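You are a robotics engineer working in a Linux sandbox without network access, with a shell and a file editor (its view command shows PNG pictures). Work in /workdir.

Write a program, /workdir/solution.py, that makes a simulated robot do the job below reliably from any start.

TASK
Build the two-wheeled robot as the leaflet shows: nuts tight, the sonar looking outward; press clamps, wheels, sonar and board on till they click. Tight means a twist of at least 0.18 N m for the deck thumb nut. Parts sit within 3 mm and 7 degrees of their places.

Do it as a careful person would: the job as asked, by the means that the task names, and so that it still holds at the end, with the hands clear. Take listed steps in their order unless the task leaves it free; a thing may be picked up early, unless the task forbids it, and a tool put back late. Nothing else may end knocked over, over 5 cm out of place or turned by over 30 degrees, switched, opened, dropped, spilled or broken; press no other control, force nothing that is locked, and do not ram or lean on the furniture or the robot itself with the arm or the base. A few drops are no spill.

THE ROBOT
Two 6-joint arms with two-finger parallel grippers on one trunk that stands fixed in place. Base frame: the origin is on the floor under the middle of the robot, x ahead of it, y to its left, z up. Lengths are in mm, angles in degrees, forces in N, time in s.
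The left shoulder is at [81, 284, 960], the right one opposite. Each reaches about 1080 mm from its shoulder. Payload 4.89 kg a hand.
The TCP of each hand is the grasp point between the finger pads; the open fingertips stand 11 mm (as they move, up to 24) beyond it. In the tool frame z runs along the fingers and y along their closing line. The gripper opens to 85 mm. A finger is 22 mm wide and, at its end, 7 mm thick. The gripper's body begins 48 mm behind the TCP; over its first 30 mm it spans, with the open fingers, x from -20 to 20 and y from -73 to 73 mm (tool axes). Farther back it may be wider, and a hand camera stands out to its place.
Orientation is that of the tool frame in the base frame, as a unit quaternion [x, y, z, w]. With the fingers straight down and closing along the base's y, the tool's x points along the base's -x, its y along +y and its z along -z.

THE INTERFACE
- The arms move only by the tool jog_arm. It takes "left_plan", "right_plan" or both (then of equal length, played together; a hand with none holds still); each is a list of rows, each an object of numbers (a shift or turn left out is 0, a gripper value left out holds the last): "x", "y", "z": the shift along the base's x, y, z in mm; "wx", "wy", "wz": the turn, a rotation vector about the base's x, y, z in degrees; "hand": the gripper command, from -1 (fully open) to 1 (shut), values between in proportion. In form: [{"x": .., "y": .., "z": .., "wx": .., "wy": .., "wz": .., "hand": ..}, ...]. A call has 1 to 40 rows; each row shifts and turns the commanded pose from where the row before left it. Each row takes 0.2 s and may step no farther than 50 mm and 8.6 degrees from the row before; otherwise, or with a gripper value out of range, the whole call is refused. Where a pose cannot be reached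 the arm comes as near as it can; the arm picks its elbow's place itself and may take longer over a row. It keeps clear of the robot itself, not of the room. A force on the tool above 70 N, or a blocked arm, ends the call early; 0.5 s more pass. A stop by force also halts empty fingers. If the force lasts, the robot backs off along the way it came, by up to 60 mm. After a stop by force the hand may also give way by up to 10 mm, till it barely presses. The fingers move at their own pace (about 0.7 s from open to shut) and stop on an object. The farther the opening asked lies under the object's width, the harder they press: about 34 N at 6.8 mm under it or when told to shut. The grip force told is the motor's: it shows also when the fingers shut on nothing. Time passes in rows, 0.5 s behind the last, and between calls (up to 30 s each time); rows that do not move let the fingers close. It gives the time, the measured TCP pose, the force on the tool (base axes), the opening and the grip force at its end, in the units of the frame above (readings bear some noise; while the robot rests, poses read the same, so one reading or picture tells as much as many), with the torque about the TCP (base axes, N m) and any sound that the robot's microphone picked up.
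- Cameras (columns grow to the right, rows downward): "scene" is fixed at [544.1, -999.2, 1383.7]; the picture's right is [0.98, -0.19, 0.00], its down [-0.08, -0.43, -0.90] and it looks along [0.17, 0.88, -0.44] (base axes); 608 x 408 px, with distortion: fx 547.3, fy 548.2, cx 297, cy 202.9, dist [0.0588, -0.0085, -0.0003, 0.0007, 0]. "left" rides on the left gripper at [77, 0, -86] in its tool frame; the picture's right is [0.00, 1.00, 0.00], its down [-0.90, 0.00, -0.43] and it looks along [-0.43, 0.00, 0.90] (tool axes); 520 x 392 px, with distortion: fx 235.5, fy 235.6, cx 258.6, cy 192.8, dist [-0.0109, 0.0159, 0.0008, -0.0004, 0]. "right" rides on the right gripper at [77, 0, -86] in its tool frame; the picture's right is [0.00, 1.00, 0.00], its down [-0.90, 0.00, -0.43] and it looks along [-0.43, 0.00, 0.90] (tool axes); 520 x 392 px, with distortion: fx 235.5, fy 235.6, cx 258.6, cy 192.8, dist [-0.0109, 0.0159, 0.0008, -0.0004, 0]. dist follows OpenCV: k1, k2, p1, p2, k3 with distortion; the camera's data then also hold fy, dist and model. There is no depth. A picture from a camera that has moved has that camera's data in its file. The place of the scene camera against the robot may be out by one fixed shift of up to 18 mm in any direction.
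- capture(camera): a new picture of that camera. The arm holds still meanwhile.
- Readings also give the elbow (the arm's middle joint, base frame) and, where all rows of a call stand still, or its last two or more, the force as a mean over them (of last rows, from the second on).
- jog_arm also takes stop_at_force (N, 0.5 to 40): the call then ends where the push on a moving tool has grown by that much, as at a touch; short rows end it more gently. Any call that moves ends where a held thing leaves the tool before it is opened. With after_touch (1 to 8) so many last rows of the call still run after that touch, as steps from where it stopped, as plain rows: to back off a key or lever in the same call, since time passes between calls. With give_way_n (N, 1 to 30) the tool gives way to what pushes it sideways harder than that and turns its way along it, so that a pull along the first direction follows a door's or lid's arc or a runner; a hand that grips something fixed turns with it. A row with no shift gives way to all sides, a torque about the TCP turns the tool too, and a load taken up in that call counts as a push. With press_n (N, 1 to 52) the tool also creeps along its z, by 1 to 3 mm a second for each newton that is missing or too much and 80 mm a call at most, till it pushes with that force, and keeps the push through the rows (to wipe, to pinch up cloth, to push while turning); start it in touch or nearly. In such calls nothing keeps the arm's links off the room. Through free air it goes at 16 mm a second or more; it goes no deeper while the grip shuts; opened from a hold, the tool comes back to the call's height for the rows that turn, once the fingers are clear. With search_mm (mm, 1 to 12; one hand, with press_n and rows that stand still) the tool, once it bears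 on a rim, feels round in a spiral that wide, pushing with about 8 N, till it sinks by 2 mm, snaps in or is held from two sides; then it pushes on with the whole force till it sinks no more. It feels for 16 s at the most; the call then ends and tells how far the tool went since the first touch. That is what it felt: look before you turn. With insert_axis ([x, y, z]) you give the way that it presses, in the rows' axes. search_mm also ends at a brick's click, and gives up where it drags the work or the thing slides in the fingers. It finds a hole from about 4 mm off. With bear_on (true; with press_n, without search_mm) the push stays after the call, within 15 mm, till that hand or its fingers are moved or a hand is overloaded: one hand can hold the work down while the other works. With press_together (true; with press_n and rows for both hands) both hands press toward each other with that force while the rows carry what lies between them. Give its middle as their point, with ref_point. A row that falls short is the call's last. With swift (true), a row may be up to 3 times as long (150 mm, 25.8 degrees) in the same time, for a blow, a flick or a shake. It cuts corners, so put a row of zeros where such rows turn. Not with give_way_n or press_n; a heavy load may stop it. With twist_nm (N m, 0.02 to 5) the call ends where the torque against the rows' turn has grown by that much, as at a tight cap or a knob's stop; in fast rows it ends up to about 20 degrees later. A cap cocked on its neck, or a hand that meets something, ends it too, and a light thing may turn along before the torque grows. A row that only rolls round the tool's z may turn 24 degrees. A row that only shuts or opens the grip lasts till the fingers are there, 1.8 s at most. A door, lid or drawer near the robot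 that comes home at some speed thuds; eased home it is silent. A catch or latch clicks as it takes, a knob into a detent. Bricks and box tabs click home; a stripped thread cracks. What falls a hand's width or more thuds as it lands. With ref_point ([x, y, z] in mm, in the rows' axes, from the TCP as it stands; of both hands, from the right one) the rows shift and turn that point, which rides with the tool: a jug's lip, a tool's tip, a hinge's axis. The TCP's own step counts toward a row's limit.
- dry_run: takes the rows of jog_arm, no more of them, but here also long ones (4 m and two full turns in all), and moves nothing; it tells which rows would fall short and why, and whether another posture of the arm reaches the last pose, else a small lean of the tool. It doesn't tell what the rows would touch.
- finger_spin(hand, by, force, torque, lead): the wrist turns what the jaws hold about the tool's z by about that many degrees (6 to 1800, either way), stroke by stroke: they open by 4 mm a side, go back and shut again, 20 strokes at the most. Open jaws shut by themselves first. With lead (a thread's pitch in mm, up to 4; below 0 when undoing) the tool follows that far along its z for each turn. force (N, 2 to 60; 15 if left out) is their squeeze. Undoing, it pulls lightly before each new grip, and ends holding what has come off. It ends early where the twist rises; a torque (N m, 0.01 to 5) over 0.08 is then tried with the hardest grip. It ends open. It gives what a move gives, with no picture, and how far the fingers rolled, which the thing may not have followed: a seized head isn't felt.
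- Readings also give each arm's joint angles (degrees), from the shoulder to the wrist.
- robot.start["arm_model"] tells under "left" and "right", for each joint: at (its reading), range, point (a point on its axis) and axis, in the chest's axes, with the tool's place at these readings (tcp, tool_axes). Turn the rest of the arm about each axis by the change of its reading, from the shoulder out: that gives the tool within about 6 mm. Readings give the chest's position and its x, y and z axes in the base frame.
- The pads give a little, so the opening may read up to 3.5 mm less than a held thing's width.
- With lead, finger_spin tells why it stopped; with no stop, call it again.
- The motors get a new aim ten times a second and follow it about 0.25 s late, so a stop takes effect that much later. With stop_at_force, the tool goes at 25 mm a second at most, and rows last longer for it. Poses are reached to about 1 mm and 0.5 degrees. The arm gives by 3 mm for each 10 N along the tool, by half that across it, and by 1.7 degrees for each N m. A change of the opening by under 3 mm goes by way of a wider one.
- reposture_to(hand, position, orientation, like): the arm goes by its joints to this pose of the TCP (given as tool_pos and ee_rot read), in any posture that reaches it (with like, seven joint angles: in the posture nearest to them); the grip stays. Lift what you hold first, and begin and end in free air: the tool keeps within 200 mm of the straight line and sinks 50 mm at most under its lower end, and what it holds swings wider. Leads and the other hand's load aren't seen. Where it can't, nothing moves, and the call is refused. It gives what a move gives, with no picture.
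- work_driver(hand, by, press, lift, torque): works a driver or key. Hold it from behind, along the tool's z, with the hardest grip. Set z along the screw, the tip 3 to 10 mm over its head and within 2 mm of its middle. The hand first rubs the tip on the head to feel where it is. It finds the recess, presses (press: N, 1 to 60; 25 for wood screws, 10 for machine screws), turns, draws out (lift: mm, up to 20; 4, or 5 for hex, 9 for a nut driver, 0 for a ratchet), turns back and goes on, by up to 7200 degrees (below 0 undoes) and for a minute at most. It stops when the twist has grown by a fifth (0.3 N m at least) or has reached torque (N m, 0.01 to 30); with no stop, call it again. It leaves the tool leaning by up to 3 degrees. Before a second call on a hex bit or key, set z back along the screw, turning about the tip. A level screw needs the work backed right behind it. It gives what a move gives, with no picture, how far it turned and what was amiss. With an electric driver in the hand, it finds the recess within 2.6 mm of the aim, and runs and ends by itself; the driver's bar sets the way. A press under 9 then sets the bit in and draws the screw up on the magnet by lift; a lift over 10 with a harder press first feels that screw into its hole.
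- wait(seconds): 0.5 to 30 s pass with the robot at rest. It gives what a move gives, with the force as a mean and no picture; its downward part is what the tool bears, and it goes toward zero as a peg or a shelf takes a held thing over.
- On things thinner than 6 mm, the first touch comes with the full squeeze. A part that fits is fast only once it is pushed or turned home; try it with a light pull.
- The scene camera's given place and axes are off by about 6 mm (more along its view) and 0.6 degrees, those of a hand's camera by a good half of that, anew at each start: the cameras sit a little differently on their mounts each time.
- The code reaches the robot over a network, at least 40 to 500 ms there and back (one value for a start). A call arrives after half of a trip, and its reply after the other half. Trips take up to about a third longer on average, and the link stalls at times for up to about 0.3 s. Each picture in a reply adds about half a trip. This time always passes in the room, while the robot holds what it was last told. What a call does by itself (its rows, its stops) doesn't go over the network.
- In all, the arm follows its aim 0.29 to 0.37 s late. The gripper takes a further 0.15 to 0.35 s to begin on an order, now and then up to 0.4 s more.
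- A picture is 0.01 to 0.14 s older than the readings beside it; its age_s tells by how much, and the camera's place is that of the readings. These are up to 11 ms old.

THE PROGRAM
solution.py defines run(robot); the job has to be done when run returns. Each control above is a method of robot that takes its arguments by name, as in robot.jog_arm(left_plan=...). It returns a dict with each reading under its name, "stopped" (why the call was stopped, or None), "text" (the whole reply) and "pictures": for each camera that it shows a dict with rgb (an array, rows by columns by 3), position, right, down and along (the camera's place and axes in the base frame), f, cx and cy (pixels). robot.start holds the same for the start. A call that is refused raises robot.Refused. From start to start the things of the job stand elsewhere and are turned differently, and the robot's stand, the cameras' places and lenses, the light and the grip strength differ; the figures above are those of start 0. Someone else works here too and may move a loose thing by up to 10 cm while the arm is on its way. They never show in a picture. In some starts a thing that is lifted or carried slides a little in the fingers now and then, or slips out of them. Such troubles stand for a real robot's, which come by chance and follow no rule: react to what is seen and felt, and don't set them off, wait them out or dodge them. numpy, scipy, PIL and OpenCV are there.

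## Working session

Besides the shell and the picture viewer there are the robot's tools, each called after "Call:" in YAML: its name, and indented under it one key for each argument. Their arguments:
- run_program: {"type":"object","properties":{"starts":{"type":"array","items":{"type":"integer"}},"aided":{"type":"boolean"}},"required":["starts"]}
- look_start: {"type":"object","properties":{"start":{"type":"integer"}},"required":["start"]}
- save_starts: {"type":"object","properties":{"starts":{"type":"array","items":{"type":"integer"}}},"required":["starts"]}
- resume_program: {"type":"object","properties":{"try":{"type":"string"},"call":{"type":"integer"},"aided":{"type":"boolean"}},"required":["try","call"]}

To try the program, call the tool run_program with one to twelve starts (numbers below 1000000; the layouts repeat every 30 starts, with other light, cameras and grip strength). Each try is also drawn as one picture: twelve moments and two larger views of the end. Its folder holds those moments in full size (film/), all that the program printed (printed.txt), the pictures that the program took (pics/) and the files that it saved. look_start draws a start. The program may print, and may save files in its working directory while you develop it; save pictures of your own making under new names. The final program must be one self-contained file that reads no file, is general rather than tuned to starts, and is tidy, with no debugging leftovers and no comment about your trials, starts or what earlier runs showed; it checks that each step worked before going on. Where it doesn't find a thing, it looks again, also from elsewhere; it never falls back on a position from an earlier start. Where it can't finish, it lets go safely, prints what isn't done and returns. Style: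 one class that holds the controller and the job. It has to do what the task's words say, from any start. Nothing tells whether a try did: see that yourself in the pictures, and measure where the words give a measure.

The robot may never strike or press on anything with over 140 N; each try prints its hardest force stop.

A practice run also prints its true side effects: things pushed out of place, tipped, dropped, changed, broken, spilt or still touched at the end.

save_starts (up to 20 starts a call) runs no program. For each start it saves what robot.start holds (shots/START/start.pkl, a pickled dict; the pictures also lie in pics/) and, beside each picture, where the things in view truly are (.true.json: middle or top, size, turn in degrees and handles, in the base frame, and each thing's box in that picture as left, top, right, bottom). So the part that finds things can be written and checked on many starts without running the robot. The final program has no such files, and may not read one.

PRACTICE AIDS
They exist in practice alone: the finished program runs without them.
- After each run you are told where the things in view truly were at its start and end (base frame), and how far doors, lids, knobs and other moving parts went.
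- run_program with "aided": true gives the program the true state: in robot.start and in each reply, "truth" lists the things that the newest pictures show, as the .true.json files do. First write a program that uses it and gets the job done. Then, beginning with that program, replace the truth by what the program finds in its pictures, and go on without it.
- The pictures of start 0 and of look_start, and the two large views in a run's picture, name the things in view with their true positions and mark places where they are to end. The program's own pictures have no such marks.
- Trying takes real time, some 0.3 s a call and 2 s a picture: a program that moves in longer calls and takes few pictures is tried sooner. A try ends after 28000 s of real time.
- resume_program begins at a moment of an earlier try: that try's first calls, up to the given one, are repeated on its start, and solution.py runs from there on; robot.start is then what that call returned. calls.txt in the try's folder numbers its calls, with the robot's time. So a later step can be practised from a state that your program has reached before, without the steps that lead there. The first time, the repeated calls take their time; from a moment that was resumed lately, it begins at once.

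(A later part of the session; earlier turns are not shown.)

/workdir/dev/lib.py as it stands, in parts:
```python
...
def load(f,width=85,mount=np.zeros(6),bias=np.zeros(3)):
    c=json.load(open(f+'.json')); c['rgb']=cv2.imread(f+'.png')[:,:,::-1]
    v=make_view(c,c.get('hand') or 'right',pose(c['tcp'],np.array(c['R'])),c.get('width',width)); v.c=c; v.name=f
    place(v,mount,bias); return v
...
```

```bash
cd /workdir; awk '/do_step nut/{f=1} f' runs/033_start1044/trace.txt | cut -c1-260 | head -70; grep -n "finger_spin" runs/033_start1044/calls.txt | cut -c1-400 | head -30
```

```text
t1090 #501 do_step nut
  #508 refine nut True [751.9 274.0 11.0|0.0 0.0 5.7] d0.2 ['0.73', '0.83'] truth[0.1, 0.0, 0.0]
  #508 pick nut left w26 g0.0 cost1.2 lean 0>0 roll -23>-5 open 42>36
  #512 refine nut True [751.9 274.0 10.9|0.0 0.0 6.5] d0.1 ['0.70', '0.83', '0.75'] truth[0.1, -0.0, 0.1]
  #521 hold [-0.23, -0.07, 1.12] [-0.0, -0.0, 0.0] ['0.65', '0.63'] truth[-0.5, 0.5, -0.1]
  #521 chassis True [0.07 0.04 -0.00|-0.0 0.0 -0.0] 0.75 truth[-0.1, -0.1, 0.0]
  #523 feel 1.7 [-0.2, 0.4, 1.7] [-0.7, 0.3, -0.2] [0.02, 0.03, 0.0] True 25.7
  #528 chassis True [0.03 -0.34 0.00|0.0 -0.0 -0.1] 0.74 truth[-0.1, 0.5, 0.0]
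  #534 chassis True [-0.45 0.43 0.00|0.0 -0.0 0.1] 0.70 truth[-0.6, 0.9, 0.0]
  #536 feel 1.7 [0.2, 0.4, 1.7] [-0.2, 0.4, 0.4] [0.01, -0.02, 0.01] True 0.0
  #537 steady right [-68.7 49.1 32.1|139.5 0.0 13.2] [-6.1, -0.1, 19.8]
  #540 chassis True [0.52 -0.40 0.00|0.0 0.0 -0.1] 0.78 truth[-0.0, -0.4, -0.0]
   #555 stopped it turns too hard, or the strokes slip, at about 0.22 N m 357.0
  #557 unsteady [-1.2, 0.3, 20.5]
  #560 chassis True [-1.04 0.50 -0.00|-0.0 -0.0 0.0] 0.69 truth[-0.1, 0.0, 0.0]
t1476 #560 do_step nut
  #568 refine nut True [898.0 -170.0 11.5|0.0 0.0 -1.6] d0.4 ['0.74', '0.73'] truth[-0.0, -0.0, -0.5]
  #568 pick nut right w26 g0.0 cost2.7 lean 0>0 roll -9>9 open 42>36
  #571 refine nut True [898.0 -169.9 11.6|0.0 -0.0 -1.7] d0.1 ['0.73', '0.74', '0.71'] truth[-0.0, -0.1, -0.6]
  #583 hold [-0.47, 0.26, 0.3] [0.2, -0.2, 0.0] ['0.67', '0.73'] truth[-0.5, -0.8, -0.2]
  #583 chassis True [-0.20 -0.40 0.00|0.0 -0.0 0.3] 0.64 truth[-0.3, -0.4, -0.0]
  #585 feel 2.3 [-0.3, 0.6, 2.3] [0.3, 0.4, 0.8] [0.04, 0.02, -0.01] True 25.3
  #590 chassis True [0.62 -0.29 0.00|0.0 0.0 0.3] 0.64 truth[0.3, -0.7, -0.0]
  #596 chassis True [-0.05 0.40 -0.00|0.0 0.0 0.1] 0.77 truth[0.3, -0.3, 0.0]
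  #598 feel 3.2 [-0.2, -0.0, 3.2] [0.3, 0.0, 0.3] [0.01, -0.02, -0.01] True 0.2
  #599 steady right [62.8 42.4 36.5|-179.9 40.8 27.8] [-1.7, -1.0, 19.0]
  #603 chassis True [0.22 -0.18 0.00|-0.0 -0.0 -0.1] 0.66 truth[0.5, -0.4, 0.0]
  #622 unsteady [-2.1, -0.4, 20.1]
  #623 SETBACK the nut is not tight
  #631 chassis True [-1.49 2.49 -0.00|-0.0 -0.0 -2.5] 0.72 truth[-0.1, -0.0, 0.0]
t1935 #631 do_step nut
  #636 chassis True [0.51 -1.07 -0.00|0.0 0.0 0.5] 0.74 truth[0.4, -1.1, 0.0]
  #639 feel 3.1 [-0.1, 0.3, 3.1] [0.7, 1.0, 0.0] [-0.03, -0.02, -0.02] True 0.2
  #640 steady right [63.3 40.5 36.4|179.9 40.8 15.4] [-0.5, -2.1, 19.3]
  #644 chassis True [-0.58 0.87 0.00|-0.0 -0.0 -0.5] 0.69 truth[-0.2, -0.2, 0.0]
   #657 stopped it turns too hard, or the strokes slip, at about 0.24 N m 418.0
  #658 unsteady [-0.4, -1.2, 20.5]
  #661 chassis True [-1.46 2.26 -0.00|0.0 0.0 -2.4] 0.66 truth[0.4, 0.1, 0.0]
t2186 #661 do_step board
  #671 refine board True [854.3 -99.7 2.9|-2.2 0.1 2.0] d0.3 ['0.73', '0.73'] truth[-0.3, -0.6, 0.7]
  #671 pick board right w18 g0.0 cost1.6 lean 2>0 roll -12>-27 open 34>28
  #674 refine board True [854.4 -99.7 3.0|-2.3 -0.1 2.0] d0.1 ['0.73', '0.73', '0.78'] truth[-0.3, -0.7, 0.7]
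  #683 hold [0.0, 0.0, 0.0] [0.0, -0.0, -0.0] ['0.42', '0.37'] truth[-0.1, -0.2, 0.8]
  #683 chassis True [-0.44 -0.46 0.00|-0.0 -0.0 0.1] 0.71 truth[-0.1, -0.4, -0.0]
   #685 heard snap
  #685 feel 3.2 [-0.3, -0.8, 3.2] [0.3, -0.8, 1.4] [0.09, -0.08, 0.01] True 17.9
end t2256 calls 690 pics 150 real 2790 cpu 128
545:545 1225.8 s finger_spin
547:547 1272.0 s finger_spin
549:549 1318.2 s finger_spin
551:551 1367.2 s finger_spin
553:553 1421.4 s finger_spin
555:555 1470.5 s finger_spin
608:608 1613.0 s finger_spin
610:610 1659.2 s finger_spin
612:612 1705.6 s finger_spin
614:614 1754.0 s finger_spin
616:616 1806.7 s finger_spin
618:618 1858.3 s finger_spin
620:620 1911.8 s finger_spin
650:650 2024.6 s finger_spin
652:652 2079.3 s finger_spin
654:654 2131.9 s finger_spin
657:657 2182.0 s finger_spin
```

```bash
cd /workdir; cat src/a_geo.py
```

```text
"""Builds the two-wheeled robot of the leaflet.

Every part is a small solid model. The models are fitted to the edges in the hand cameras'
pictures, and they serve to plan grips and paths that touch nothing else.
Lengths are in mm and angles in degrees. Poses are 4 x 4 matrices in the table's frame,
which has the base's x and y, and z = 0 on the table top.
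"""
import functools
import itertools
import re
from types import SimpleNamespace as Record

import cv2
import numpy as np
from scipy.spatial import ConvexHull
from scipy.spatial.transform import Rotation

EX, EY, EZ = np.eye(3)
TABLE_HEIGHT = 740.0
TRAY_FLOOR = 4.0
CELL = 2.0
BELIEVABLE, CONVINCING = 0.45, 0.66
HANDS = ('left', 'right')
SIDES = {'left': 1, 'right': -1}


# ---------------------------------------------------------------- poses

def unit(v):
    return v / np.maximum(np.linalg.norm(v, axis=-1, keepdims=True), 1e-9)


def pose(place=(0, 0, 0), axes=np.eye(3)):
    T = np.eye(4)
    T[:3, :3], T[:3, 3] = axes, place
    return T


def shift(x=0.0, y=0.0, z=0.0):
    return pose((x, y, z))


def turn(axis, angle=1.0):
    return pose(axes=cv2.Rodrigues(np.radians(angle) * np.asarray(axis, float))[0])


def twist(v):
    """A shift (first three numbers) and a rotation vector (last three) as a pose."""
    return pose(v[:3]) @ turn(v[3:])


def inverse(T):
    return pose(-T[:3, 3] @ T[:3, :3], T[:3, :3].T)


def moved(T, points):
    return points @ T[:3, :3].T + T[:3, 3]


def rotation_vector(R):
    return np.degrees(Rotation.from_matrix(R[:3, :3]).as_rotvec())


def distance(A, B):
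    return np.linalg.norm(A[:3, 3] - B[:3, 3])


def angle_between(a, b):
    return np.degrees(np.arccos(np.clip(a @ b, -1, 1)))


def heading(T):
    return np.degrees(np.arctan2(T[1, 0], T[0, 0]))


def swing(a, b):
    """The shortest rotation that takes the direction a to b."""
    return turn(unit(np.cross(a, b) + 1e-6 * np.cross(a, (1, 0.001, 0))), angle_between(a, b))


# ---------------------------------------------------------------- solid models

def rectangle(x, y, radius):
    arc = np.radians(np.linspace(0, 90, 6))
    corner = np.c_[x - radius + radius * np.cos(arc), y - radius + radius * np.sin(arc)]
    return np.vstack([corner, corner[::-1] * (-1, 1), -corner, corner[::-1] * (1, -1)])


def circle(radius, a=0.0, b=0.0):
    arc = np.linspace(0, 2 * np.pi, 12 if radius < 4 else 24, endpoint=False)
    return np.c_[a + radius * np.cos(arc), b + radius * np.sin(arc)]


def ring(outline, level, axis=2):
    return np.roll(np.c_[outline, np.full(len(outline), level)], (axis + 1) % 3, axis=1)


def prism(outline, low, high, axis=2):
    return np.vstack([ring(outline, low, axis), ring(outline, high, axis)])


def box(xs, ys, zs):
    return np.array(list(itertools.product(xs, ys, zs)), float)


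def bevelled_box(xs, ys, zs, bevel):
    limits = np.sort([xs, ys, zs])
    return np.vstack([box(*limits + np.outer(inward, (1, -1))) for inward in bevel * (1 - np.eye(3))])


def both(size, middle=0.0):
    return middle - size, middle + size


def model(solids, lines=(), step=1.5):
    """A model from convex solids (corners, colour) and closed lines drawn on them (corners, normal)."""
    planes, edges, spots, colours = [], [], [], []

    def add_edge(a, b, left, right, drawn):
        count = max(1, round(np.linalg.norm(b - a) / step))
        sharp = drawn or left @ right < 0.8
        edges.extend(np.r_[a + (b - a) * (i + 0.5) / count, unit(b - a), left, right, sharp] for i in range(count))

    chance = np.random.default_rng(0)
    for corners, colour in solids:
        hull = ConvexHull(corners)
        normals = hull.equations[:, :3]
        planes.append(np.unique(hull.equations.round(4), axis=0))
        for i, (triangle, neighbours) in enumerate(zip(hull.simplices, hull.neighbors)):
            for k, j in enumerate(neighbours):
                if j > i and normals[i] @ normals[j] < 0.9999:
                    add_edge(*corners[np.delete(triangle, k)], normals[i], normals[j], False)
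            a, b, c = corners[triangle]
            count = chance.poisson(np.linalg.norm(np.cross(b - a, c - a)) / (10 * step ** 2)) if colour else 0
            spots.extend(np.r_[mix @ corners[triangle], normals[i]] for mix in chance.dirichlet((1, 1, 1), count))
            colours += [colour] * count
    for line, normal in lines:
        for a, b in zip(line, np.roll(line, -1, axis=0)):
            add_edge(a, b, normal, normal, True)
    edges, spots = np.array(edges), np.reshape(spots, (-1, 6))
    corners = np.vstack([corners for corners, _ in solids])
    middle = (corners.min(0) + corners.max(0)) / 2
    return Record(solids=solids, corners=corners, middle=middle, radius=np.linalg.norm(corners - middle, axis=1).max(),
                  probes=np.vstack([corners, edges[::2, :3]]),
                  planes=np.vstack(planes).astype(np.float32), first=np.cumsum([0] + [len(p) for p in planes[:-1]]),
                  points=edges[:, :3], tangents=edges[:, 3:6], left=edges[:, 6:9], right=edges[:, 9:12],
                  sharp=edges[:, 12] > 0, spots=spots[:, :3], normals=spots[:, 3:], colours=np.array(colours))


def body(shape, T):
    """A model at a pose."""
    return Record(shape=shape, T=T)


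def middle_of(thing):
    return moved(thing.T, thing.shape.middle)


def lowest(shape, T):
    return (shape.corners @ T[2, :3]).min() + T[2, 3]


def outside_by(shape, points):
    """How far each point lies outside the model, at least; negative within it."""
    height = shape.planes[:, :3] @ points.T.astype(np.float32) + shape.planes[:, 3:]
    return np.maximum.reduceat(height, shape.first).min(0)


def hides(shape, points, eye):
    """Which of the points the model hides from the eye."""
    height = shape.planes[:, :3] @ points.T.astype(np.float32) + shape.planes[:, 3:] + np.float32(0.05)
    rate = (shape.planes[:, :3] @ eye + shape.planes[:, 3]).astype(np.float32)[:, None] - height
    cut = -height / np.where(abs(rate) < 1e-6, np.float32(1e-6), rate)
    enter = np.maximum.reduceat(np.where(rate < -1e-6, cut, 0), shape.first)
    leave = np.minimum.reduceat(np.where(rate < -1e-6, 1, cut), shape.first)
    return (np.maximum(enter, 0) < np.minimum(leave, 1)).any(0)


def chassis_model():
    """x points to the front, where the sonar's socket is."""
    solids = [(prism(rectangle(79, 49, 16.3), 8, 12), 'red'), (box(both(6.35, 68.2), both(13.35), (12, 22)), 'black'),
              (box(both(11), both(46.5), (12, 16)), 'red'), (box(both(11), both(2.8), (16, 22)), 'red')]
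    solids += [(prism(circle(2.8, x), 12, 60), None) for x in STUDS]
    for s in (-1, 1):
        solids += [(box(both(13.5), (46.5 * s, 49 * s), (12, 22)), 'red'), (box((11 * s, 13.5 * s), both(14.2), (12, 24)), 'red'),
                   (box(both(18.4, -35), (25.9 * s, 28.4 * s), (12, 16)), 'red'),
                   (box((15.9 * s - 35, 18.4 * s - 35), both(28.4), (12, 16)), 'red')]
        solids += [(box((11 * q, 13.5 * q), (37.8 * s, 46.5 * s), (12, 24)), 'red') for q in (-1, 1)]
        solids += [(box(both(4, 63.5 * q), both(4, 35 * s), (0, 8)), None) for q in (-1, 1)]
    arrow = np.array([[0, 0], [-11, 8], [-11, 3], [-20, 3], [-20, -3], [-11, -3], [-11, -8]]) + (46.2, -28)
    mouth = rectangle(3.5, 10.5, 0.1)[::6] + (68.2, 0)
    return model(solids, [(ring(arrow, 12), EZ), (ring(mouth, 22), EZ)], 2.5)


def tray_model(side):
    """The left (1) or the right (-1) tray with its holders."""
    solids = [(box(both(125), both(110), (0, TRAY_FLOOR)), 'grey'), (prism(circle(2.8, 0, -70 * side), 4, 14), None),
              (box(both(18, -65), both(11, 70 * side), (4, 9)), None)]
    for s in (-1, 1):
        solids += [(box((122 * s, 125 * s), both(110), (4, 14)), 'grey'), (box(both(125), (107 * s, 110 * s), (4, 14)), 'grey')]
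    if side > 0:
        solids += [(box((48, 98), both(3, y), (4, 13)), None) for y in (55, -15)]
    else:
        solids.append((box(both(6.5, 75), both(14, 55), (4, 14)), None))
    return model(solids, step=4)


def leaflet_model():
    """The origin is the middle of the sheet's lower edge; x points to the back."""
    return model([(prism(np.array([[0, 0], [265, 153], [0, 200]]), -210, 210, 1), 'paper')], step=8)


STUDS = (36.0, -64.0)
MODELS = {
    'chassis': chassis_model(),
    'left tray': tray_model(1),
    'right tray': tray_model(-1),
    'leaflet': leaflet_model(),
    'next place': model([(box((0, 260), (315, 760), (0, 330)), None), (box((250, 520), (170, 760), (0, 70)), None)], step=20),
    'work zone': model([(box(both(95), both(62), (2, 70)), None), (box(both(55), both(98), (2, 70)), None)], step=10),
    'holder room': model([(box((-70, 30), both(35), (60, 250)), None)], step=20),
    'battery': model([(bevelled_box(both(14.95), both(24.95), both(10), 3), 'teal')]),
    'motor': model([(bevelled_box(both(9.9), (-2.1, 14), both(9.9), 1.1), 'yellow'), (prism(circle(9.9), -23.1, -1.5, 1), None),
                    (prism(circle(9.9), -26.9, -23.1, 1), 'black'), (prism(circle(3.3), 14, 18.2, 1), None),
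                    (np.vstack([prism(circle(2.1), 18.2, 27.9, 1), ring(circle(0.9), 29.2, 1)]), None)]),
    'clamp': model([(bevelled_box(both(14.1), both(11), (11.2, 14.2), 0.7), 'black')]
                   + [(bevelled_box((10.9 * s, 14.1 * s), both(11), both(14.2), 0.7), 'black') for s in (-1, 1)]),
    'wheel': model([(prism(circle(25.8), -8, 8, 1), 'black'), (prism(circle(19), 7, 8.1, 1), 'yellow'),
                    (prism(circle(19), -8.1, -7, 1), 'grey')]),
    'sonar': model([(box((-2.7, 0), both(22.9), both(11.4)), 'blue'), (box(both(2.5), both(10), (-23.3, -11.4)), 'black')]
                   + [(prism(circle(7.85, 12.9 * s), 0, 10.9, 0), None) for s in (-1, 1)],
                   [(ring(circle(6.2, 12.9 * s), 10.9, 0), EX) for s in (-1, 1)]),
    'pillar': model([(prism(circle(8), -16, 16), 'white')], [(ring(circle(3.3), 16 * s), EZ * s) for s in (-1, 1)]),
    'deck': model([(prism(rectangle(64, 27, 12.4), 0, 5), 'blue')]
                  + [(box(both(20.3), both(3.25, 16 * s), (5, 12)), 'black') for s in (-1, 1)],
                  [(ring(circle(3.55, x), z), normal) for x in (-50, 50) for z, normal in ((5, EZ), (0, -EZ))], 2),
    'nut': model([(prism(circle(12.7), -2.3, 7), 'brass'), (prism(circle(7.9), -7, -2.3), 'brass')],
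                 [(ring(circle(3), 7 * s), EZ * s) for s in (-1, 1)]),
    'board': model([(box(both(25), both(21), (8.3, 9.9)), 'green'), (box(both(12), both(9), (9.9, 18.8)), None)]
                   + [(box(both(17), both(1.2, 16 * s), (0, 8.3)), None) for s in (-1, 1)]),
}


def tip_length(width):
    """How far the fingertips stand beyond the TCP at an opening."""
    return np.sqrt(57.5 ** 2 - (width / 2 - 5.7) ** 2) - 33


@functools.lru_cache(maxsize=None)
def hand_model(width, whole):
    """The gripper in the tool frame; if whole, with its body and camera."""
    inner, tip = width / 2, tip_length(width)
    solids = [box(both(20), both(38), (-80, -48))]
    for s in (-1, 1):
        links = np.array([[inner + 1, tip - 36], [inner + 15, tip - 34], [inner + 30, tip - 42], [min(inner, 8), -52],
                          [63 + width / 8, -62 - width / 4], [30, -98]]) * (s, 1)
        solids += [box(both(11), (inner * s, (inner + 6.5) * s), (tip - 37.5, tip)),
                   box(both(7.5), ((inner + 6.5) * s, (inner + 12.5) * s), (tip - 45, tip - 7)), prism(links, -19, 19, 0)]
    if whole:
        solids += [prism(circle(40), -150, -80), prism(circle(50), -300, -150), box((-56, 0), both(30), (-118, -79)),
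                   box((0, 98), both(30), (-116, -81))]
    return model([(corners, None) for corners in solids], step=30)


# ---------------------------------------------------------------- the kinds of parts

def turns(axis, count):
    return [turn(axis, 360 * i / count) for i in range(count)]


def top_spots(shape, colour, T):
    return moved(T, shape.spots[(shape.colours == colour) & (shape.normals @ T[2, :3] > 0.5)])


def kind_of(name, colour, ups, likes, pinches, count=1, bored=False, believable=BELIEVABLE, leeway=3.0):
    """A kind of thing.

    ups: its axes that may point up when it lies still, the usual one first.
    likes: the turns that leave it looking the same.
    pinches: (closing axis, width, point between the pads, how far the fingertips pass that point), the best first.
    bored: whether a bore shows in its top when it stands as usual.
    believable, leeway: the least agreement of a fit, and how deep it may seem to sink into other things.
    """
    shape, grips = MODELS[name], []
    for rank, (axis, width, point, depth) in enumerate(pinches):
        for about, side, aside in itertools.product(turns(axis, 36), (1, -1), (0, -4.5, 4.5)):
            along = moved(about, -EZ if abs(axis[2]) < 0.5 else EX)
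            T = pose(point, np.c_[np.cross(side * axis, along), side * axis, along]) @ shift(aside, 0, depth - tip_length(width))
            grips.append(Record(T=T, width=width, cost=0.9 * rank + 0.6 * abs(aside)))
    rests = [shift(z=-moved(swing(up, EZ), shape.corners)[:, 2].min()) @ swing(up, EZ) for up in ups]
    marks = [Record(rest=rests[0], colour='bore', spots=ring(circle(3.3), np.ptp(shape.corners[:, 2])))] * bored
    marks += [Record(rest=rest, colour=colour, spots=top_spots(shape, colour, rest)) for rest in rests]
    return Record(name=name, shape=shape, count=count, believable=believable, leeway=leeway, rests=rests, marks=marks,
                  likes=np.array(likes), grips=grips, tools=np.array(likes) @ np.array([grip.T for grip in grips])[:, None])


HALF = turns(EZ, 2)
KINDS = {kind.name: kind for kind in [
    kind_of('chassis', 'red', [EZ], [np.eye(4)],
            [(moved(about, EX), 5.6, (x, 0, 48), 10) for x in STUDS for about in turns(EZ, 8)[:4]], believable=0.25, leeway=15),
    kind_of('deck', 'blue', [EZ, -EZ], HALF, [(EY, 38.5, (0, 0, 9), 2.5), (EY, 54, (0, 0, 2.5), 3), (EY, 54, (0, 0, 2.5), 0),
                                              (EY, 38.5, (0, 0, 9), 0), (EY, 54, (0, 0, 2.5), -3)], leeway=5.6),
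    kind_of('battery', 'teal', [EZ, EX, EY], [a @ b for a in HALF for b in turns(EX, 2)],
            [(EY, 50, (0, 0, 0), 3), (EX, 30, (0, 0, 0), 3), (EY, 50, (0, 0, 0), -2), (EX, 30, (0, 0, 0), -2), (EZ, 20, (0, 0, 0), 3)]),
    kind_of('board', 'green', [EZ, -EZ, EY], HALF,
            [(EY, 18, (0, 0, 14.5), 3), (EX, 24, (0, 0, 14.5), 3)]
            + [(axis, width, (0, 0, 9.1), depth) for depth in (4, 0) for axis, width in ((EY, 42), (EX, 50))]),
    kind_of('sonar', 'blue', [-EX, EX], [np.eye(4)],
            [(EY, 46, (-1.4, 0, 0), 4.5), (EY, 46, (-1.4, 0, 0), 1), (EZ, 35, (-1, 0, -6), 5), (EX, 14, (4.2, 0, 0), 5)]),
    kind_of('wheel', 'black', [EZ, EY, -EY], turns(EY, 24),
            [(EX, 51.6, (0, 0, 0), 8), (EX, 51.6, (0, 6, 0), 4), (EX, 51.6, (0, -6, 0), 4)], 2),
    kind_of('motor', 'yellow', [EZ, EY], turns(EY, 4), [(EX, 20, (0, 3, 5), 5.5), (EX, 20, (0, 3, 5), 2)], 2),
    kind_of('clamp', 'black', [EZ, EY, EX, -EZ], HALF,
            [(EX, 28.2, (0, 0, 8), 3), (EX, 28.2, (0, 0, 8), -1), (EX, 28.2, (0, 0, 0), 0), (EY, 22, (0, 0, 8), 3)], 2),
    kind_of('nut', 'brass', [EZ, EX, -EZ], turns(EZ, 12), [(EX, 25.6, (0, 0, 2.3), depth) for depth in (5, 2, -0.5, -2.3)], 2, True),
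    kind_of('pillar', 'white', [EZ, EX], [a @ b for a in turns(EZ, 12) for b in turns(EX, 2)],
            [(EX, 16, (0, 0, 8), 6), (EX, 16, (0, 0, 8), 1), (EX, 16, (0, 0, 0), -2), (EZ, 32, (0, 0, 0), 3), (EZ, 32, (0, 0, 0), -4)], 2, True),
]}
```

```bash
cd /workdir; python - <<'E'
import pickle
L=pickle.load(open('runs/033_start1044/log.pkl','rb'))
for v in L['views']:
    if v['n']>520 and v['truth']:
        print(v['n'],v['hand'],[(t['name'],t['centre'],t.get('turn') or t.get('turned')) for t in v['truth'] if 'nut' in t['name']])
E
grep -c finger_spin runs/03[03]*/calls.txt runs/029*/calls.txt; cat runs/033_start1044/printed.txt; sed -n 540,560p runs/033_start1044/calls.txt
```

```text
521 right [('deck thumb nut', [648.0, 20.0, 822.0], None), ('deck thumb nut', [898.0, -170.0, 751.0], None)]
527 left [('deck thumb nut', [648.0, 19.0, 802.0], None), ('deck thumb nut', [898.0, -170.0, 751.0], None)]
528 right [('deck thumb nut', [648.0, 19.0, 802.0], None), ('deck thumb nut', [898.0, -170.0, 751.0], None)]
534 right [('deck thumb nut', [648.0, 19.0, 802.0], None), ('deck thumb nut', [898.0, -170.0, 751.0], None)]
540 left [('deck thumb nut', [648.0, 19.0, 802.0], None), ('deck thumb nut', [898.0, -170.0, 751.0], None)]
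559 left [('deck thumb nut', [649.0, 19.0, 796.0], None), ('deck thumb nut', [898.0, -170.0, 751.0], None)]
560 right [('deck thumb nut', [649.0, 19.0, 796.0], None), ('deck thumb nut', [898.0, -170.0, 751.0], None)]
566 right [('deck thumb nut', [649.0, 19.0, 796.0], None), ('deck thumb nut', [898.0, -170.0, 751.0], None)]
568 right [('deck thumb nut', [649.0, 19.0, 796.0], None), ('deck thumb nut', [898.0, -170.0, 751.0], None)]
571 right [('deck thumb nut', [649.0, 19.0, 796.0], None), ('deck thumb nut', [898.0, -170.0, 751.0], None)]
582 right [('deck thumb nut', [649.0, 19.0, 796.0], None), ('deck thumb nut', [749.0, 22.0, 822.0], None)]
583 left [('deck thumb nut', [649.0, 19.0, 796.0], None), ('deck thumb nut', [749.0, 22.0, 822.0], None)]
589 right [('deck thumb nut', [649.0, 19.0, 796.0], None), ('deck thumb nut', [749.0, 23.0, 802.0], None)]
590 left [('deck thumb nut', [649.0, 19.0, 796.0], None), ('deck thumb nut', [749.0, 23.0, 802.0], None)]
596 right [('deck thumb nut', [649.0, 19.0, 796.0], None), ('deck thumb nut', [749.0, 23.0, 802.0], None)]
603 left [('deck thumb nut', [649.0, 19.0, 796.0], None), ('deck thumb nut', [749.0, 23.0, 802.0], None)]
627 left [('deck thumb nut', [650.0, 18.0, 796.0], None), ('deck thumb nut', [750.0, 18.0, 796.0], None)]
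631 left [('deck thumb nut', [650.0, 18.0, 796.0], None), ('deck thumb nut', [750.0, 18.0, 796.0], None)]
636 right [('deck thumb nut', [650.0, 18.0, 796.0], None), ('deck thumb nut', [750.0, 18.0, 796.0], None)]
644 left [('deck thumb nut', [650.0, 18.0, 796.0], None), ('deck thumb nut', [750.0, 18.0, 796.0], None)]
660 left [('deck thumb nut', [652.0, 18.0, 796.0], None), ('deck thumb nut', [752.0, 13.0, 796.0], None)]
661 right [('deck thumb nut', [652.0, 18.0, 796.0], None), ('deck thumb nut', [752.0, 13.0, 796.0], None)]
669 right [('deck thumb nut', [652.0, 18.0, 796.0], None), ('deck thumb nut', [752.0, 13.0, 796.0], None)]
671 right [('deck thumb nut', [652.0, 18.0, 796.0], None), ('deck thumb nut', [752.0, 13.0, 796.0], None)]
674 right [('deck thumb nut', [652.0, 18.0, 796.0], None), ('deck thumb nut', [752.0, 13.0, 796.0], None)]
682 right [('deck thumb nut', [652.0, 18.0, 796.0], None), ('deck thumb nut', [752.0, 13.0, 796.0], None)]
683 left [('deck thumb nut', [652.0, 18.0, 796.0], None), ('deck thumb nut', [752.0, 13.0, 796.0], None)]
runs/030_start1047/calls.txt:0
runs/030_start1048/calls.txt:0
runs/030_start1049/calls.txt:8
runs/030_start1060/calls.txt:11
runs/030_start1062/calls.txt:8
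runs/030_start1064/calls.txt:8
runs/030_start1065/calls.txt:8
runs/030_start1067/calls.txt:8
runs/030_start1072/calls.txt:10
runs/033_start1044/calls.txt:17
runs/033_start1045/calls.txt:8
runs/033_start1046/calls.txt:8
runs/033_start1050/calls.txt:8
runs/033_start1051/calls.txt:8
runs/033_start1077/calls.txt:8
runs/033_start1078/calls.txt:8
runs/033_start1079/calls.txt:9
runs/029_start1038/calls.txt:10
runs/029_start1039/calls.txt:8
runs/029_start1040/calls.txt:8
runs/029_start1041/calls.txt:9
runs/029_start1042/calls.txt:0
runs/029_start1043/calls.txt:8
Setback: the nut is not tight.
540 1175.0 s capture
541 1176.7 s jog_arm
542 1178.2 s jog_arm
543 1180.8 s jog_arm
544 1182.4 s jog_arm
545 1225.8 s finger_spin
546 1228.6 s jog_arm
547 1272.0 s finger_spin
548 1274.8 s jog_arm
549 1318.2 s finger_spin
550 1321.1 s jog_arm
551 1367.2 s finger_spin
552 1370.2 s jog_arm
553 1421.4 s finger_spin
554 1424.2 s jog_arm
555 1470.5 s finger_spin
556 1471.9 s jog_arm
557 1473.3 s jog_arm
558 1476.0 s jog_arm
559 1476.2 s capture
560 1476.4 s capture
```

```bash
cd /workdir; cat src/b_vis.py
```

```text
# ---------------------------------------------------------------- pictures

def make_view(picture, hand, tool, width):
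    """A picture with its lens data; the camera's pose is filled in by the caller."""
    rgb = np.asarray(picture['rgb'], np.uint8)
    lab = cv2.GaussianBlur(cv2.cvtColor(rgb / np.float32(255), cv2.COLOR_RGB2Lab), (0, 0), 0.6)
    left, _, right = np.linalg.svd(np.c_[picture['right'], picture['down'], picture['along']])
    lens = np.array([[picture['f'], 0, picture['cx']], [0, picture.get('fy', picture['f']), picture['cy']], [0, 0, 1]])
    return Record(hand=hand, rgb=rgb, lab=lab, lens=lens, distortion=np.array(picture.get('dist', np.zeros(5)), float),
                  told=pose(picture['position'], left @ right), told_tool=tool, fingers=hand_model(round(width), False),
                  other_hand=[], camera=None, tool=None, masks=None)


def project(view, points):
    q = (points - view.camera[:3, 3]) @ view.camera[:3, :3]
    x, y = np.clip(q[:, :2] / np.maximum(q[:, 2:], 1), -2, 2).T
    k1, k2, p1, p2, _ = view.distortion
    r = x * x + y * y
    gain = 1 + k1 * r + k2 * r * r
    bent = np.c_[x * gain + 2 * p1 * x * y + p2 * (r + 2 * x * x), y * gain + p1 * (r + 2 * y * y) + 2 * p2 * x * y]
    return bent * view.lens.diagonal()[:2] + view.lens[:2, 2]


def in_sight(view, points, blockers=()):
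    """Which points lie in the picture and are hidden neither by the hands nor by a blocker."""
    pixels, eye = project(view, points), view.camera[:3, 3]
    seen = ((pixels > 3) & (pixels < np.array(view.lab.shape[1::-1]) - 4)).all(1)
    way = points - eye
    for blocker in [body(view.fingers, view.tool), *view.other_hand, *blockers]:
        to = middle_of(blocker) - eye
        along = np.clip(way @ to / (way * way).sum(1), 0, 1)
        near = seen & (np.linalg.norm(along[:, None] * way - to, axis=1) < blocker.shape.radius)
        if near.any():
            back = inverse(blocker.T)
            seen[near] = ~hides(blocker.shape, moved(back, points[near]), moved(back, eye))
    return seen


def visible_edges(view, shape, T, blockers):
    """The model's edge points that show in the picture, and which of them lie on an outline."""
    sight = moved(inverse(T), view.camera[:3, 3]) - shape.points
    left, right = (sight * shape.left).sum(1) > 0, (sight * shape.right).sum(1) > 0
    which = np.flatnonzero((left != right) | (shape.sharp & left & right))
    which = which[in_sight(view, moved(T, shape.points[which]), [body(shape, T), *blockers])]
    return which, (left != right)[which]


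def match_edges(view, shape, T, which, reach):
    """Seeks the picture's edge across each model edge, within about the reach (pixels).

    Gives the points, the pixels per mm of their motion across the edge, the offsets found and the edges' strengths.
    """
    points = moved(T, shape.points[which])
    pixels = project(view, points)
    slopes = np.stack([project(view, points + 0.1 * axis) - pixels for axis in (EX, EY, EZ)], 2) / 0.1
    along = unit(np.einsum('nij,nj->ni', slopes, shape.tangents[which] @ T[:3, :3].T))
    across = along[:, ::-1] * (1, -1)
    offsets = np.arange(-np.ceil(2.5 * reach + 1), np.ceil(2.5 * reach + 1) + 0.1, 0.5)
    line = pixels[:, None] + offsets[:, None] * across[:, None]
    profile = sum(cv2.remap(view.lab, (line + k * along[:, None]).astype(np.float32), None, cv2.INTER_CUBIC,
                            borderMode=cv2.BORDER_REPLICATE) for k in (-1, 0, 1)) / 3
    change = np.linalg.norm(profile[:, 2:] - profile[:, :-2], axis=2)
    before, peak, after = change[:, :-2], change[:, 1:-1], change[:, 2:]
    merit = peak * (peak > before) * (peak >= after) * np.exp(-0.5 * (offsets[2:-2] / reach) ** 2)
    best = np.arange(len(which)), merit.argmax(1)
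    bend = np.minimum(before[best] - 2 * peak[best] + after[best], -1e-6)
    found = offsets[2:-2][best[1]] + np.clip(0.25 * (before[best] - after[best]) / bend, -0.5, 0.5)
    return points, np.einsum('ni,nij->nj', across, slopes), found, peak[best] * (merit[best] > 0)


def motion_rows(points, slopes, frame):
    """Pixels of edge motion for each mm and degree that the points shift and turn in a frame."""
    return np.c_[slopes @ frame[:3, :3], np.radians(np.cross(points - frame[:3, 3], slopes)) @ frame[:3, :3]]


def robust_step(rows, offsets, strengths, reach, values, spread):
    """The change of the values that best explains the offsets; the values are expected within the spread of zero."""
    step, prior = np.zeros(len(values)), 1 / np.asarray(spread, float) ** 2
    for _ in range(5):
        weights = np.minimum(strengths / 10, 1) ** 2 / (1 + ((offsets - rows @ step) / (0.4 * reach)) ** 2) / reach ** 2
        step = np.linalg.solve(rows.T @ (rows * weights[:, None]) + np.diag(prior), rows.T @ (weights * offsets) - prior * values)
    return step


def fit(shape, T, views, spread, blockers=(), reaches=(3, 2, 1.5, 1, 1), axes=np.eye(3)):
    """Moves a model onto the edges in the views. The spread tells how free it is along and about the axes."""
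    frame, values, start = pose(moved(T, shape.middle), axes), np.zeros(6), T
    for i, reach in enumerate(reaches):
        if i % 3 == 0:
            shown = [(view, visible_edges(view, shape, T, blockers)[0]) for view in views]
        found = [match_edges(view, shape, T, which, reach) for view, which in shown if len(which)]
        if not found:
            break
        points, slopes, offsets, strengths = map(np.concatenate, zip(*found))
        rows = motion_rows(points, slopes, frame @ pose(values[:3]))
        values = values + robust_step(rows, offsets, strengths, reach, values, spread)
        T = frame @ twist(values) @ inverse(frame) @ start
    return T


def aim(view, errors):
    """Sets a view's camera and tool, given its hand's errors: six of the camera's mount, three of the arm's readings."""
    to_table = pose(errors[6:] - TABLE_HEIGHT * EZ)
    view.camera, view.tool = to_table @ view.told @ twist(errors[:6]), to_table @ view.told_tool


def view_from(view, tool):
    """The view, without its picture, that the same camera would have with the tool at another pose."""
    return Record(**{**vars(view), 'tool': tool, 'camera': tool @ inverse(view.tool) @ view.camera})


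def calibrate(views, errors, things):
    """Finds both hands' errors (2 x 9) from pictures of things that stand flat on the table, and corrects the things' poses."""
    spread = np.r_[np.tile([3, 3, 5, 0.4, 0.4, 0.4, 0.5, 0.5, 1], 2), np.full(3 * len(things), 9)]
    for reach in (4, 4, 3, 3, 2, 2, 1.5, 1, 1):
        found = []
        for view, (i, thing) in itertools.product(views, enumerate(things)):
            side = HANDS.index(view.hand)
            aim(view, errors[side])
            which = visible_edges(view, thing.shape, thing.T, [])[0]
            if len(which):
                points, slopes, offsets, strengths = match_edges(view, thing.shape, thing.T, which, reach)
                rows = np.zeros((len(which), len(spread)))
                rows[:, 9 * side:9 * side + 9] = -np.c_[motion_rows(points, slopes, view.camera), slopes]
                rows[:, 18 + 3 * i:21 + 3 * i] = motion_rows(points, slopes, thing.T)[:, [0, 1, 5]]
                found.append((rows, offsets, strengths))
        step = robust_step(*map(np.concatenate, zip(*found)), reach, np.r_[errors.ravel(), np.zeros(3 * len(things))], spread)
        errors = errors + step[:18].reshape(2, 9)
        for thing, (x, y, yaw) in zip(things, step[18:].reshape(-1, 3)):
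            thing.T = thing.T @ shift(x, y) @ turn(EZ, yaw)
    for view in views:
        aim(view, errors[HANDS.index(view.hand)])
    return errors


# ---------------------------------------------------------------- finding things

def merit_of(found):
    return found.merit


def colour_masks(view):
    """Which pixels have each of the models' colours, judged against the table's wood, and which are free of the fingers."""
    if view.masks is None:
        rgb = cv2.GaussianBlur(view.rgb / np.float32(255), (0, 0), 0.7)
        log = np.log(rgb + 0.04)
        red, blue, value = log[..., 0] - log[..., 1], log[..., 2] - log[..., 1], rgb.max(2)
        warmth, chroma, hue = red - blue, np.hypot(red, blue), np.degrees(np.arctan2(blue, red)) % 360
        wood = (warmth > 0.15) & (abs(red - 0.15) < 0.15) & (blue > -0.5) & (value > 0.35)
        wood_warmth, light = (np.median(warmth[wood]), np.median(value[wood])) if wood.mean() > 0.05 else (0.35, 0.8)
        pale = (warmth < 0.6 * wood_warmth) & (chroma < 0.25) & (value > 0.4 * light)
        bright = rgb[..., 2] - cv2.medianBlur((rgb[..., 2] * 255).astype(np.uint8), 31) / 255 > 0.05
        yellow = (blue < -0.2 - 0.6 * wood_warmth) & (abs(hue - 283) < 22)
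        rings = [cv2.circle(np.zeros((2 * r + 1,) * 2, np.uint8), (r, r), r, 1) for r in (3, 5, 8)]
        bore = np.max([cv2.erode(rgb.mean(2), kernel) for kernel in rings], 0) > rgb.mean(2) + 0.08
        covered = np.zeros(value.shape, np.uint8)
        for corners, _ in view.fingers.solids:
            cv2.fillConvexPoly(covered, cv2.convexHull(project(view, moved(view.tool, corners)).astype(np.int32)), 1)
        view.masks = {
            'red': (red > 0.5) & (abs(blue) < 0.5 * red), 'teal': (chroma > 0.25) & (abs(hue - 182) < 18),
            'green': (chroma > 0.25) & (abs(hue - 222) < 22), 'blue': (chroma > 0.3) & (abs(hue - 130) < 30),
            'yellow': yellow, 'brass': yellow | (bright & (value > 0.93)), 'black': value < 0.5 * light,
            'grey': pale, 'paper': pale | ~wood, 'white': bright & (chroma < 0.25), 'bore': bore,
            'free': cv2.dilate(covered, np.ones((9, 9), np.uint8)) == 0}
    return view.masks


def colour_map(views, colour, height, area):
    """For each cell of a level plane, the share of the views that see the colour there."""
    x, y = np.meshgrid(np.arange(*area[0], CELL), np.arange(*area[1], CELL), indexing='ij')
    cells = np.stack([x, y, np.full(x.shape, height)], 2)
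    votes, voters = 0, 0
    for view in views:
        pixels = project(view, cells.reshape(-1, 3)).reshape(*x.shape, 2).astype(np.float32)
        masks = colour_masks(view)
        voters = voters + cv2.remap(np.float32(masks['free']), pixels, None, cv2.INTER_LINEAR)
        votes = votes + cv2.remap(np.float32(masks['free'] & masks[colour]), pixels, None, cv2.INTER_LINEAR)
    return cells, (votes / np.maximum(voters, min(len(views), 2))).astype(np.float32)


def best_matches(cells, shares, outline, yaws, count):
    """The poses in a colour map where the outline is best filled, with little of the colour around it."""
    half = int(np.linalg.norm(outline, axis=1).max() / CELL) + 7
    replies = []
    for yaw in yaws:
        inside = np.zeros((2 * half + 1,) * 2, np.uint8)
        corners = (outline @ turn(EZ, yaw)[:2, :2].T)[:, ::-1] / CELL + half
        cv2.fillConvexPoly(inside, cv2.convexHull((corners * 16).astype(np.int32)), 1, shift=4)
        around = cv2.dilate(inside, np.ones((11, 11), np.uint8)) - inside
        replies.append(cv2.filter2D(shares, -1, inside / inside.sum() - 0.6 * around / around.sum(), borderType=cv2.BORDER_REPLICATE))
    best, which, found = np.max(replies, 0), np.argmax(replies, 0), []
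    while len(found) < count and best.max() > 0.15:
        i, j = np.unravel_index(best.argmax(), best.shape)
        found.append(shift(*cells[i, j, :2]) @ turn(EZ, yaws[which[i, j]]))
        cv2.circle(best, (int(j), int(i)), half - 3, 0, -1)
    return found


def edge_agreement(shape, T, view, blockers):
    """From 0 to 1: how well the model's edges show in a view; and how many of its edge points are in sight."""
    which, outline = visible_edges(view, shape, T, blockers)
    if len(which) < 5:
        return 0, 0
    _, _, offsets, strengths = match_edges(view, shape, T, which, 1)
    return np.average(np.minimum(strengths / 7, 1) * np.exp(-(offsets / 1.2) ** 2), weights=0.5 + outline), len(which)


def colour_hits(shape, T, view, blockers):
    """For spots of the model that are in sight: whether the view shows their colour."""
    spots, normals = moved(T, shape.spots), shape.normals @ T[:3, :3].T
    lit = (shape.colours != 'white') | (normals[:, 2] > 0.5)
    shown = np.flatnonzero(lit & (((view.camera[:3, 3] - spots) * normals).sum(1) > 0))
    shown = shown[::1 + len(shown) // 150]
    shown = shown[in_sight(view, spots[shown], [body(shape, T), *blockers])]
    masks, pixels = colour_masks(view), project(view, spots[shown]).round().astype(int)
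    return [masks[name][row, column] for name, (column, row) in zip(shape.colours[shown], pixels)]


def agreement(shape, T, views, blockers=()):
    """From 0 to 1: how well the model's edges and colours show in the views."""
    merit, weight = 0.0, 10.0
    for view in views:
        edges, count = edge_agreement(shape, T, view, blockers)
        hits = colour_hits(shape, T, view, blockers)
        merit += count * edges * min(1, 0.4 + np.mean(hits) if hits else 0.7)
        weight += count
    return merit / weight


def best_views(views, point, blockers, count):
    """The views that show a point best: near to it, and free of the fingers all round it."""
    around = point + np.array([[0, 0, 0], [15, 0, 0], [-15, 0, 0], [0, 15, 0], [0, -15, 0]])
    merits = [in_sight(view, around, blockers).mean() ** 2 / np.linalg.norm(view.camera[:3, 3] - point) for view in views]
    return [views[i] for i in np.argsort(merits)[::-1][:count] if merits[i] > 0]


def free_map(views, colour, height, area, others):
    """A colour map without the places that other things explain."""
    cells, shares = colour_map(views, colour, height, area)
    for other in others:
        near = np.linalg.norm(cells - middle_of(other), axis=2) < other.shape.radius + 8
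        large = other.shape.radius > 200
        if near.any() and (large or colour in other.shape.colours):
            shares[near] *= outside_by(other.shape, moved(inverse(other.T), cells[near] * (1, 1, not large))) > 5
    return cells, shares


def sinking(shape, T, others):
    """How deep a model sinks into the table or into one of the others."""
    depths = [-lowest(shape, T)]
    for other in others:
        relative = inverse(other.T) @ T
        depths += [-outside_by(other.shape, moved(relative, shape.probes)).min(), -outside_by(shape, moved(inverse(relative), other.shape.probes)).min()]
    return max(depths)


def close_fit(shape, T, views, others):
    T = fit(shape, T, views, (3, 3, 3, 5, 5, 8), others, (4, 3, 2, 1.5, 1, 1))
    return Record(T=T, merit=agreement(shape, T, views, others))


def polish(shape, found, views, others):
    """Tries a doubtful fit again, tilted and raised, for as long as that does better."""
    nudges = [turn(axis, angle) for axis in (EX, EY, EZ) for angle in (-12, 12)] + [shift(z=-6), shift(z=6)]
    while found.merit < CONVINCING:
        middle = pose(moved(found.T, shape.middle))
        best = max((close_fit(shape, middle @ nudge @ inverse(middle) @ found.T, views, others) for nudge in nudges), key=merit_of)
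        if best.merit < found.merit + 0.02:
            break
        found = best
    return found


def credit(kind, found, others):
    """A fit's merit, less what speaks against it: an unusual rest, floating, or taking another thing's room."""
    if any(other.shape is kind.shape and distance(other.T, found.T) < 14 for other in others):
        return 0
    usual = max((kind.rests[0] @ like)[2, :3] @ found.T[2, :3] for like in kind.likes) > 0.9
    depth = sinking(kind.shape, found.T, others)
    return found.merit - 0.08 * (not usual) - 0.1 * max(0, depth - kind.leeway + 1.5 * (not usual), -depth - 3)


def candidates(kind, mark, height, views, area, others):
    """Fits of a kind of thing where one of its marks shows, the likeliest places first, each with its best views."""
    shape, rest, top = kind.shape, shift(z=height) @ mark.rest, mark.spots + height * EZ
    period = 360 // sum((rest @ like @ inverse(rest))[2, 2] > 0.99 for like in kind.likes)
    cells, shares = free_map(views, mark.colour, np.median(top[:, 2]), area, others)
    for place in best_matches(cells, shares, top[:, :2] - top[:, :2].mean(0), range(0, min(period, 180), 15), 7):
        near = best_views(views, moved(place, top.mean(0) * EZ), others, 4)
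        starts = [place @ turn(EZ, yaw) @ shift(*-top[:, :2].mean(0)) @ rest for yaw in range(0, period, 180 if shape.radius > 50 else 30)]
        rough = [fit(shape, T, near[:3], (5, 5, 3, 3, 3, 12), others, (4, 3, 2)) for T in starts]
        rough.sort(key=lambda T: -agreement(shape, T, near, others))
        yield max((close_fit(shape, T, near, others) for T in rough[:2]), key=merit_of), near


def search(kind, views, area, others, heights=(2,)):
    """The fit of a kind of thing within an area that the views bear out best, or None."""
    def rated(found):
        return Record(T=found.T, merit=credit(kind, found, others))

    doubtful = []
    for height, mark in itertools.product(heights, kind.marks):
        for found, near in candidates(kind, mark, height, views, area, others):
            if rated(found).merit > CONVINCING:
                return rated(found)
            doubtful.append((found, near))
    doubtful.sort(key=lambda pair: -pair[0].merit - rated(pair[0]).merit)
    fits = [polish(kind.shape, found, near, others) for found, near in doubtful[:3]] + [found for found, _ in doubtful]
    return max((found for found in map(rated, fits) if found.merit > kind.believable), key=merit_of, default=None)


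def levelled(kind, found, views, others):
    """The fit laid flat in its nearest rest, if the views bear that out as well."""
    up = max(((rest @ like)[2, :3] for rest in kind.rests for like in kind.likes), key=lambda up: up @ found.T[2, :3])
    middle = pose(moved(found.T, kind.shape.middle))
    T = middle @ swing(found.T[:3, :3] @ up, EZ) @ inverse(middle) @ found.T
    T = fit(kind.shape, T, views, (2, 2, 2, 1e-3, 1e-3, 4), others, (1.5, 1, 1))
    flat = Record(T=T, merit=agreement(kind.shape, T, views, others))
    return flat if flat.merit > found.merit - 0.025 else found


def yellow_side_found(shape, T, views, others):
    """Of a wheel's pose and its reverse, which have the same edges, the one whose colours show."""
    return max((T @ half for half in HALF), key=lambda T: np.mean([0, *itertools.chain(*(colour_hits(shape, T, view, others) for view in views))]))


def slid_fit(part, pads, views, others):
    """The pose of a held part, which may have slid or turned between the pads."""
    def merit(T):
        edges = [edge_agreement(part.shape, T, view, others)[0] + 0.05 for view in views]
        return np.sqrt(np.prod(edges)) - 0.005 * np.linalg.norm(rotation_vector(inverse(part.T) @ T))

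    slides = [shift(x, 0, z) @ turn(EY, angle) for x in (-3, 0, 3) for z in (-4, 0, 5) for angle in (-12, 0, 12)]
    fits = [fit(part.shape, pads @ slide @ inverse(pads) @ part.T, views, (2, 0.3, 3, 1, 6, 1), others, axes=pads[:3, :3]) for slide in slides]
    best = max(fits, key=merit)
    return best if merit(best) > merit(part.T) + 0.08 else part.T


def flat_fit(shape, T, views, others=(), reaches=(5, 4, 3, 2, 2, 1.5, 1, 1)):
    """Fits a thing that stands flat on the table."""
    T = fit(shape, shift(*T[:2, 3]) @ turn(EZ, heading(T)), views, (9, 9, 1e-3, 1e-3, 1e-3, 6), others, reaches)
    return Record(shape=shape, T=T, merit=agreement(shape, T, views, others))


def find_trays(views, area):
    """The left and the right tray: the best pair that lies side by side."""
    places = best_matches(*colour_map(views, 'grey', TRAY_FLOOR, area), rectangle(125, 110, 1), range(-15, 16, 5), 5)
    left, right = ([flat_fit(MODELS[f'{hand} tray'], T, views) for T in places] for hand in HANDS)
    pairs = [(a, b) for a in left for b in right if a.T[1, 3] - b.T[1, 3] > 300 and abs(a.T[0, 3] - b.T[0, 3]) < 130]
    return max(pairs, key=lambda pair: pair[0].merit + pair[1].merit, default=None)


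def find_leaflet(views, middle):
    """The leaflet, which stands behind the middle of the trays."""
    cells, shares = colour_map(views, 'paper', 2, ((middle[0] + 126, middle[0] + 340), both(420, middle[1])))
    shares[0] = 0
    places = best_matches(cells, shares, box((0, 60), both(215), [0])[:, :2], range(-12, 13, 3), 3)
    fits = [flat_fit(MODELS['leaflet'], T @ shift(x, y), views) for T in places for x in (-10, 4) for y in (-10, 10)]
    return max(fits, key=merit_of, default=None)
```

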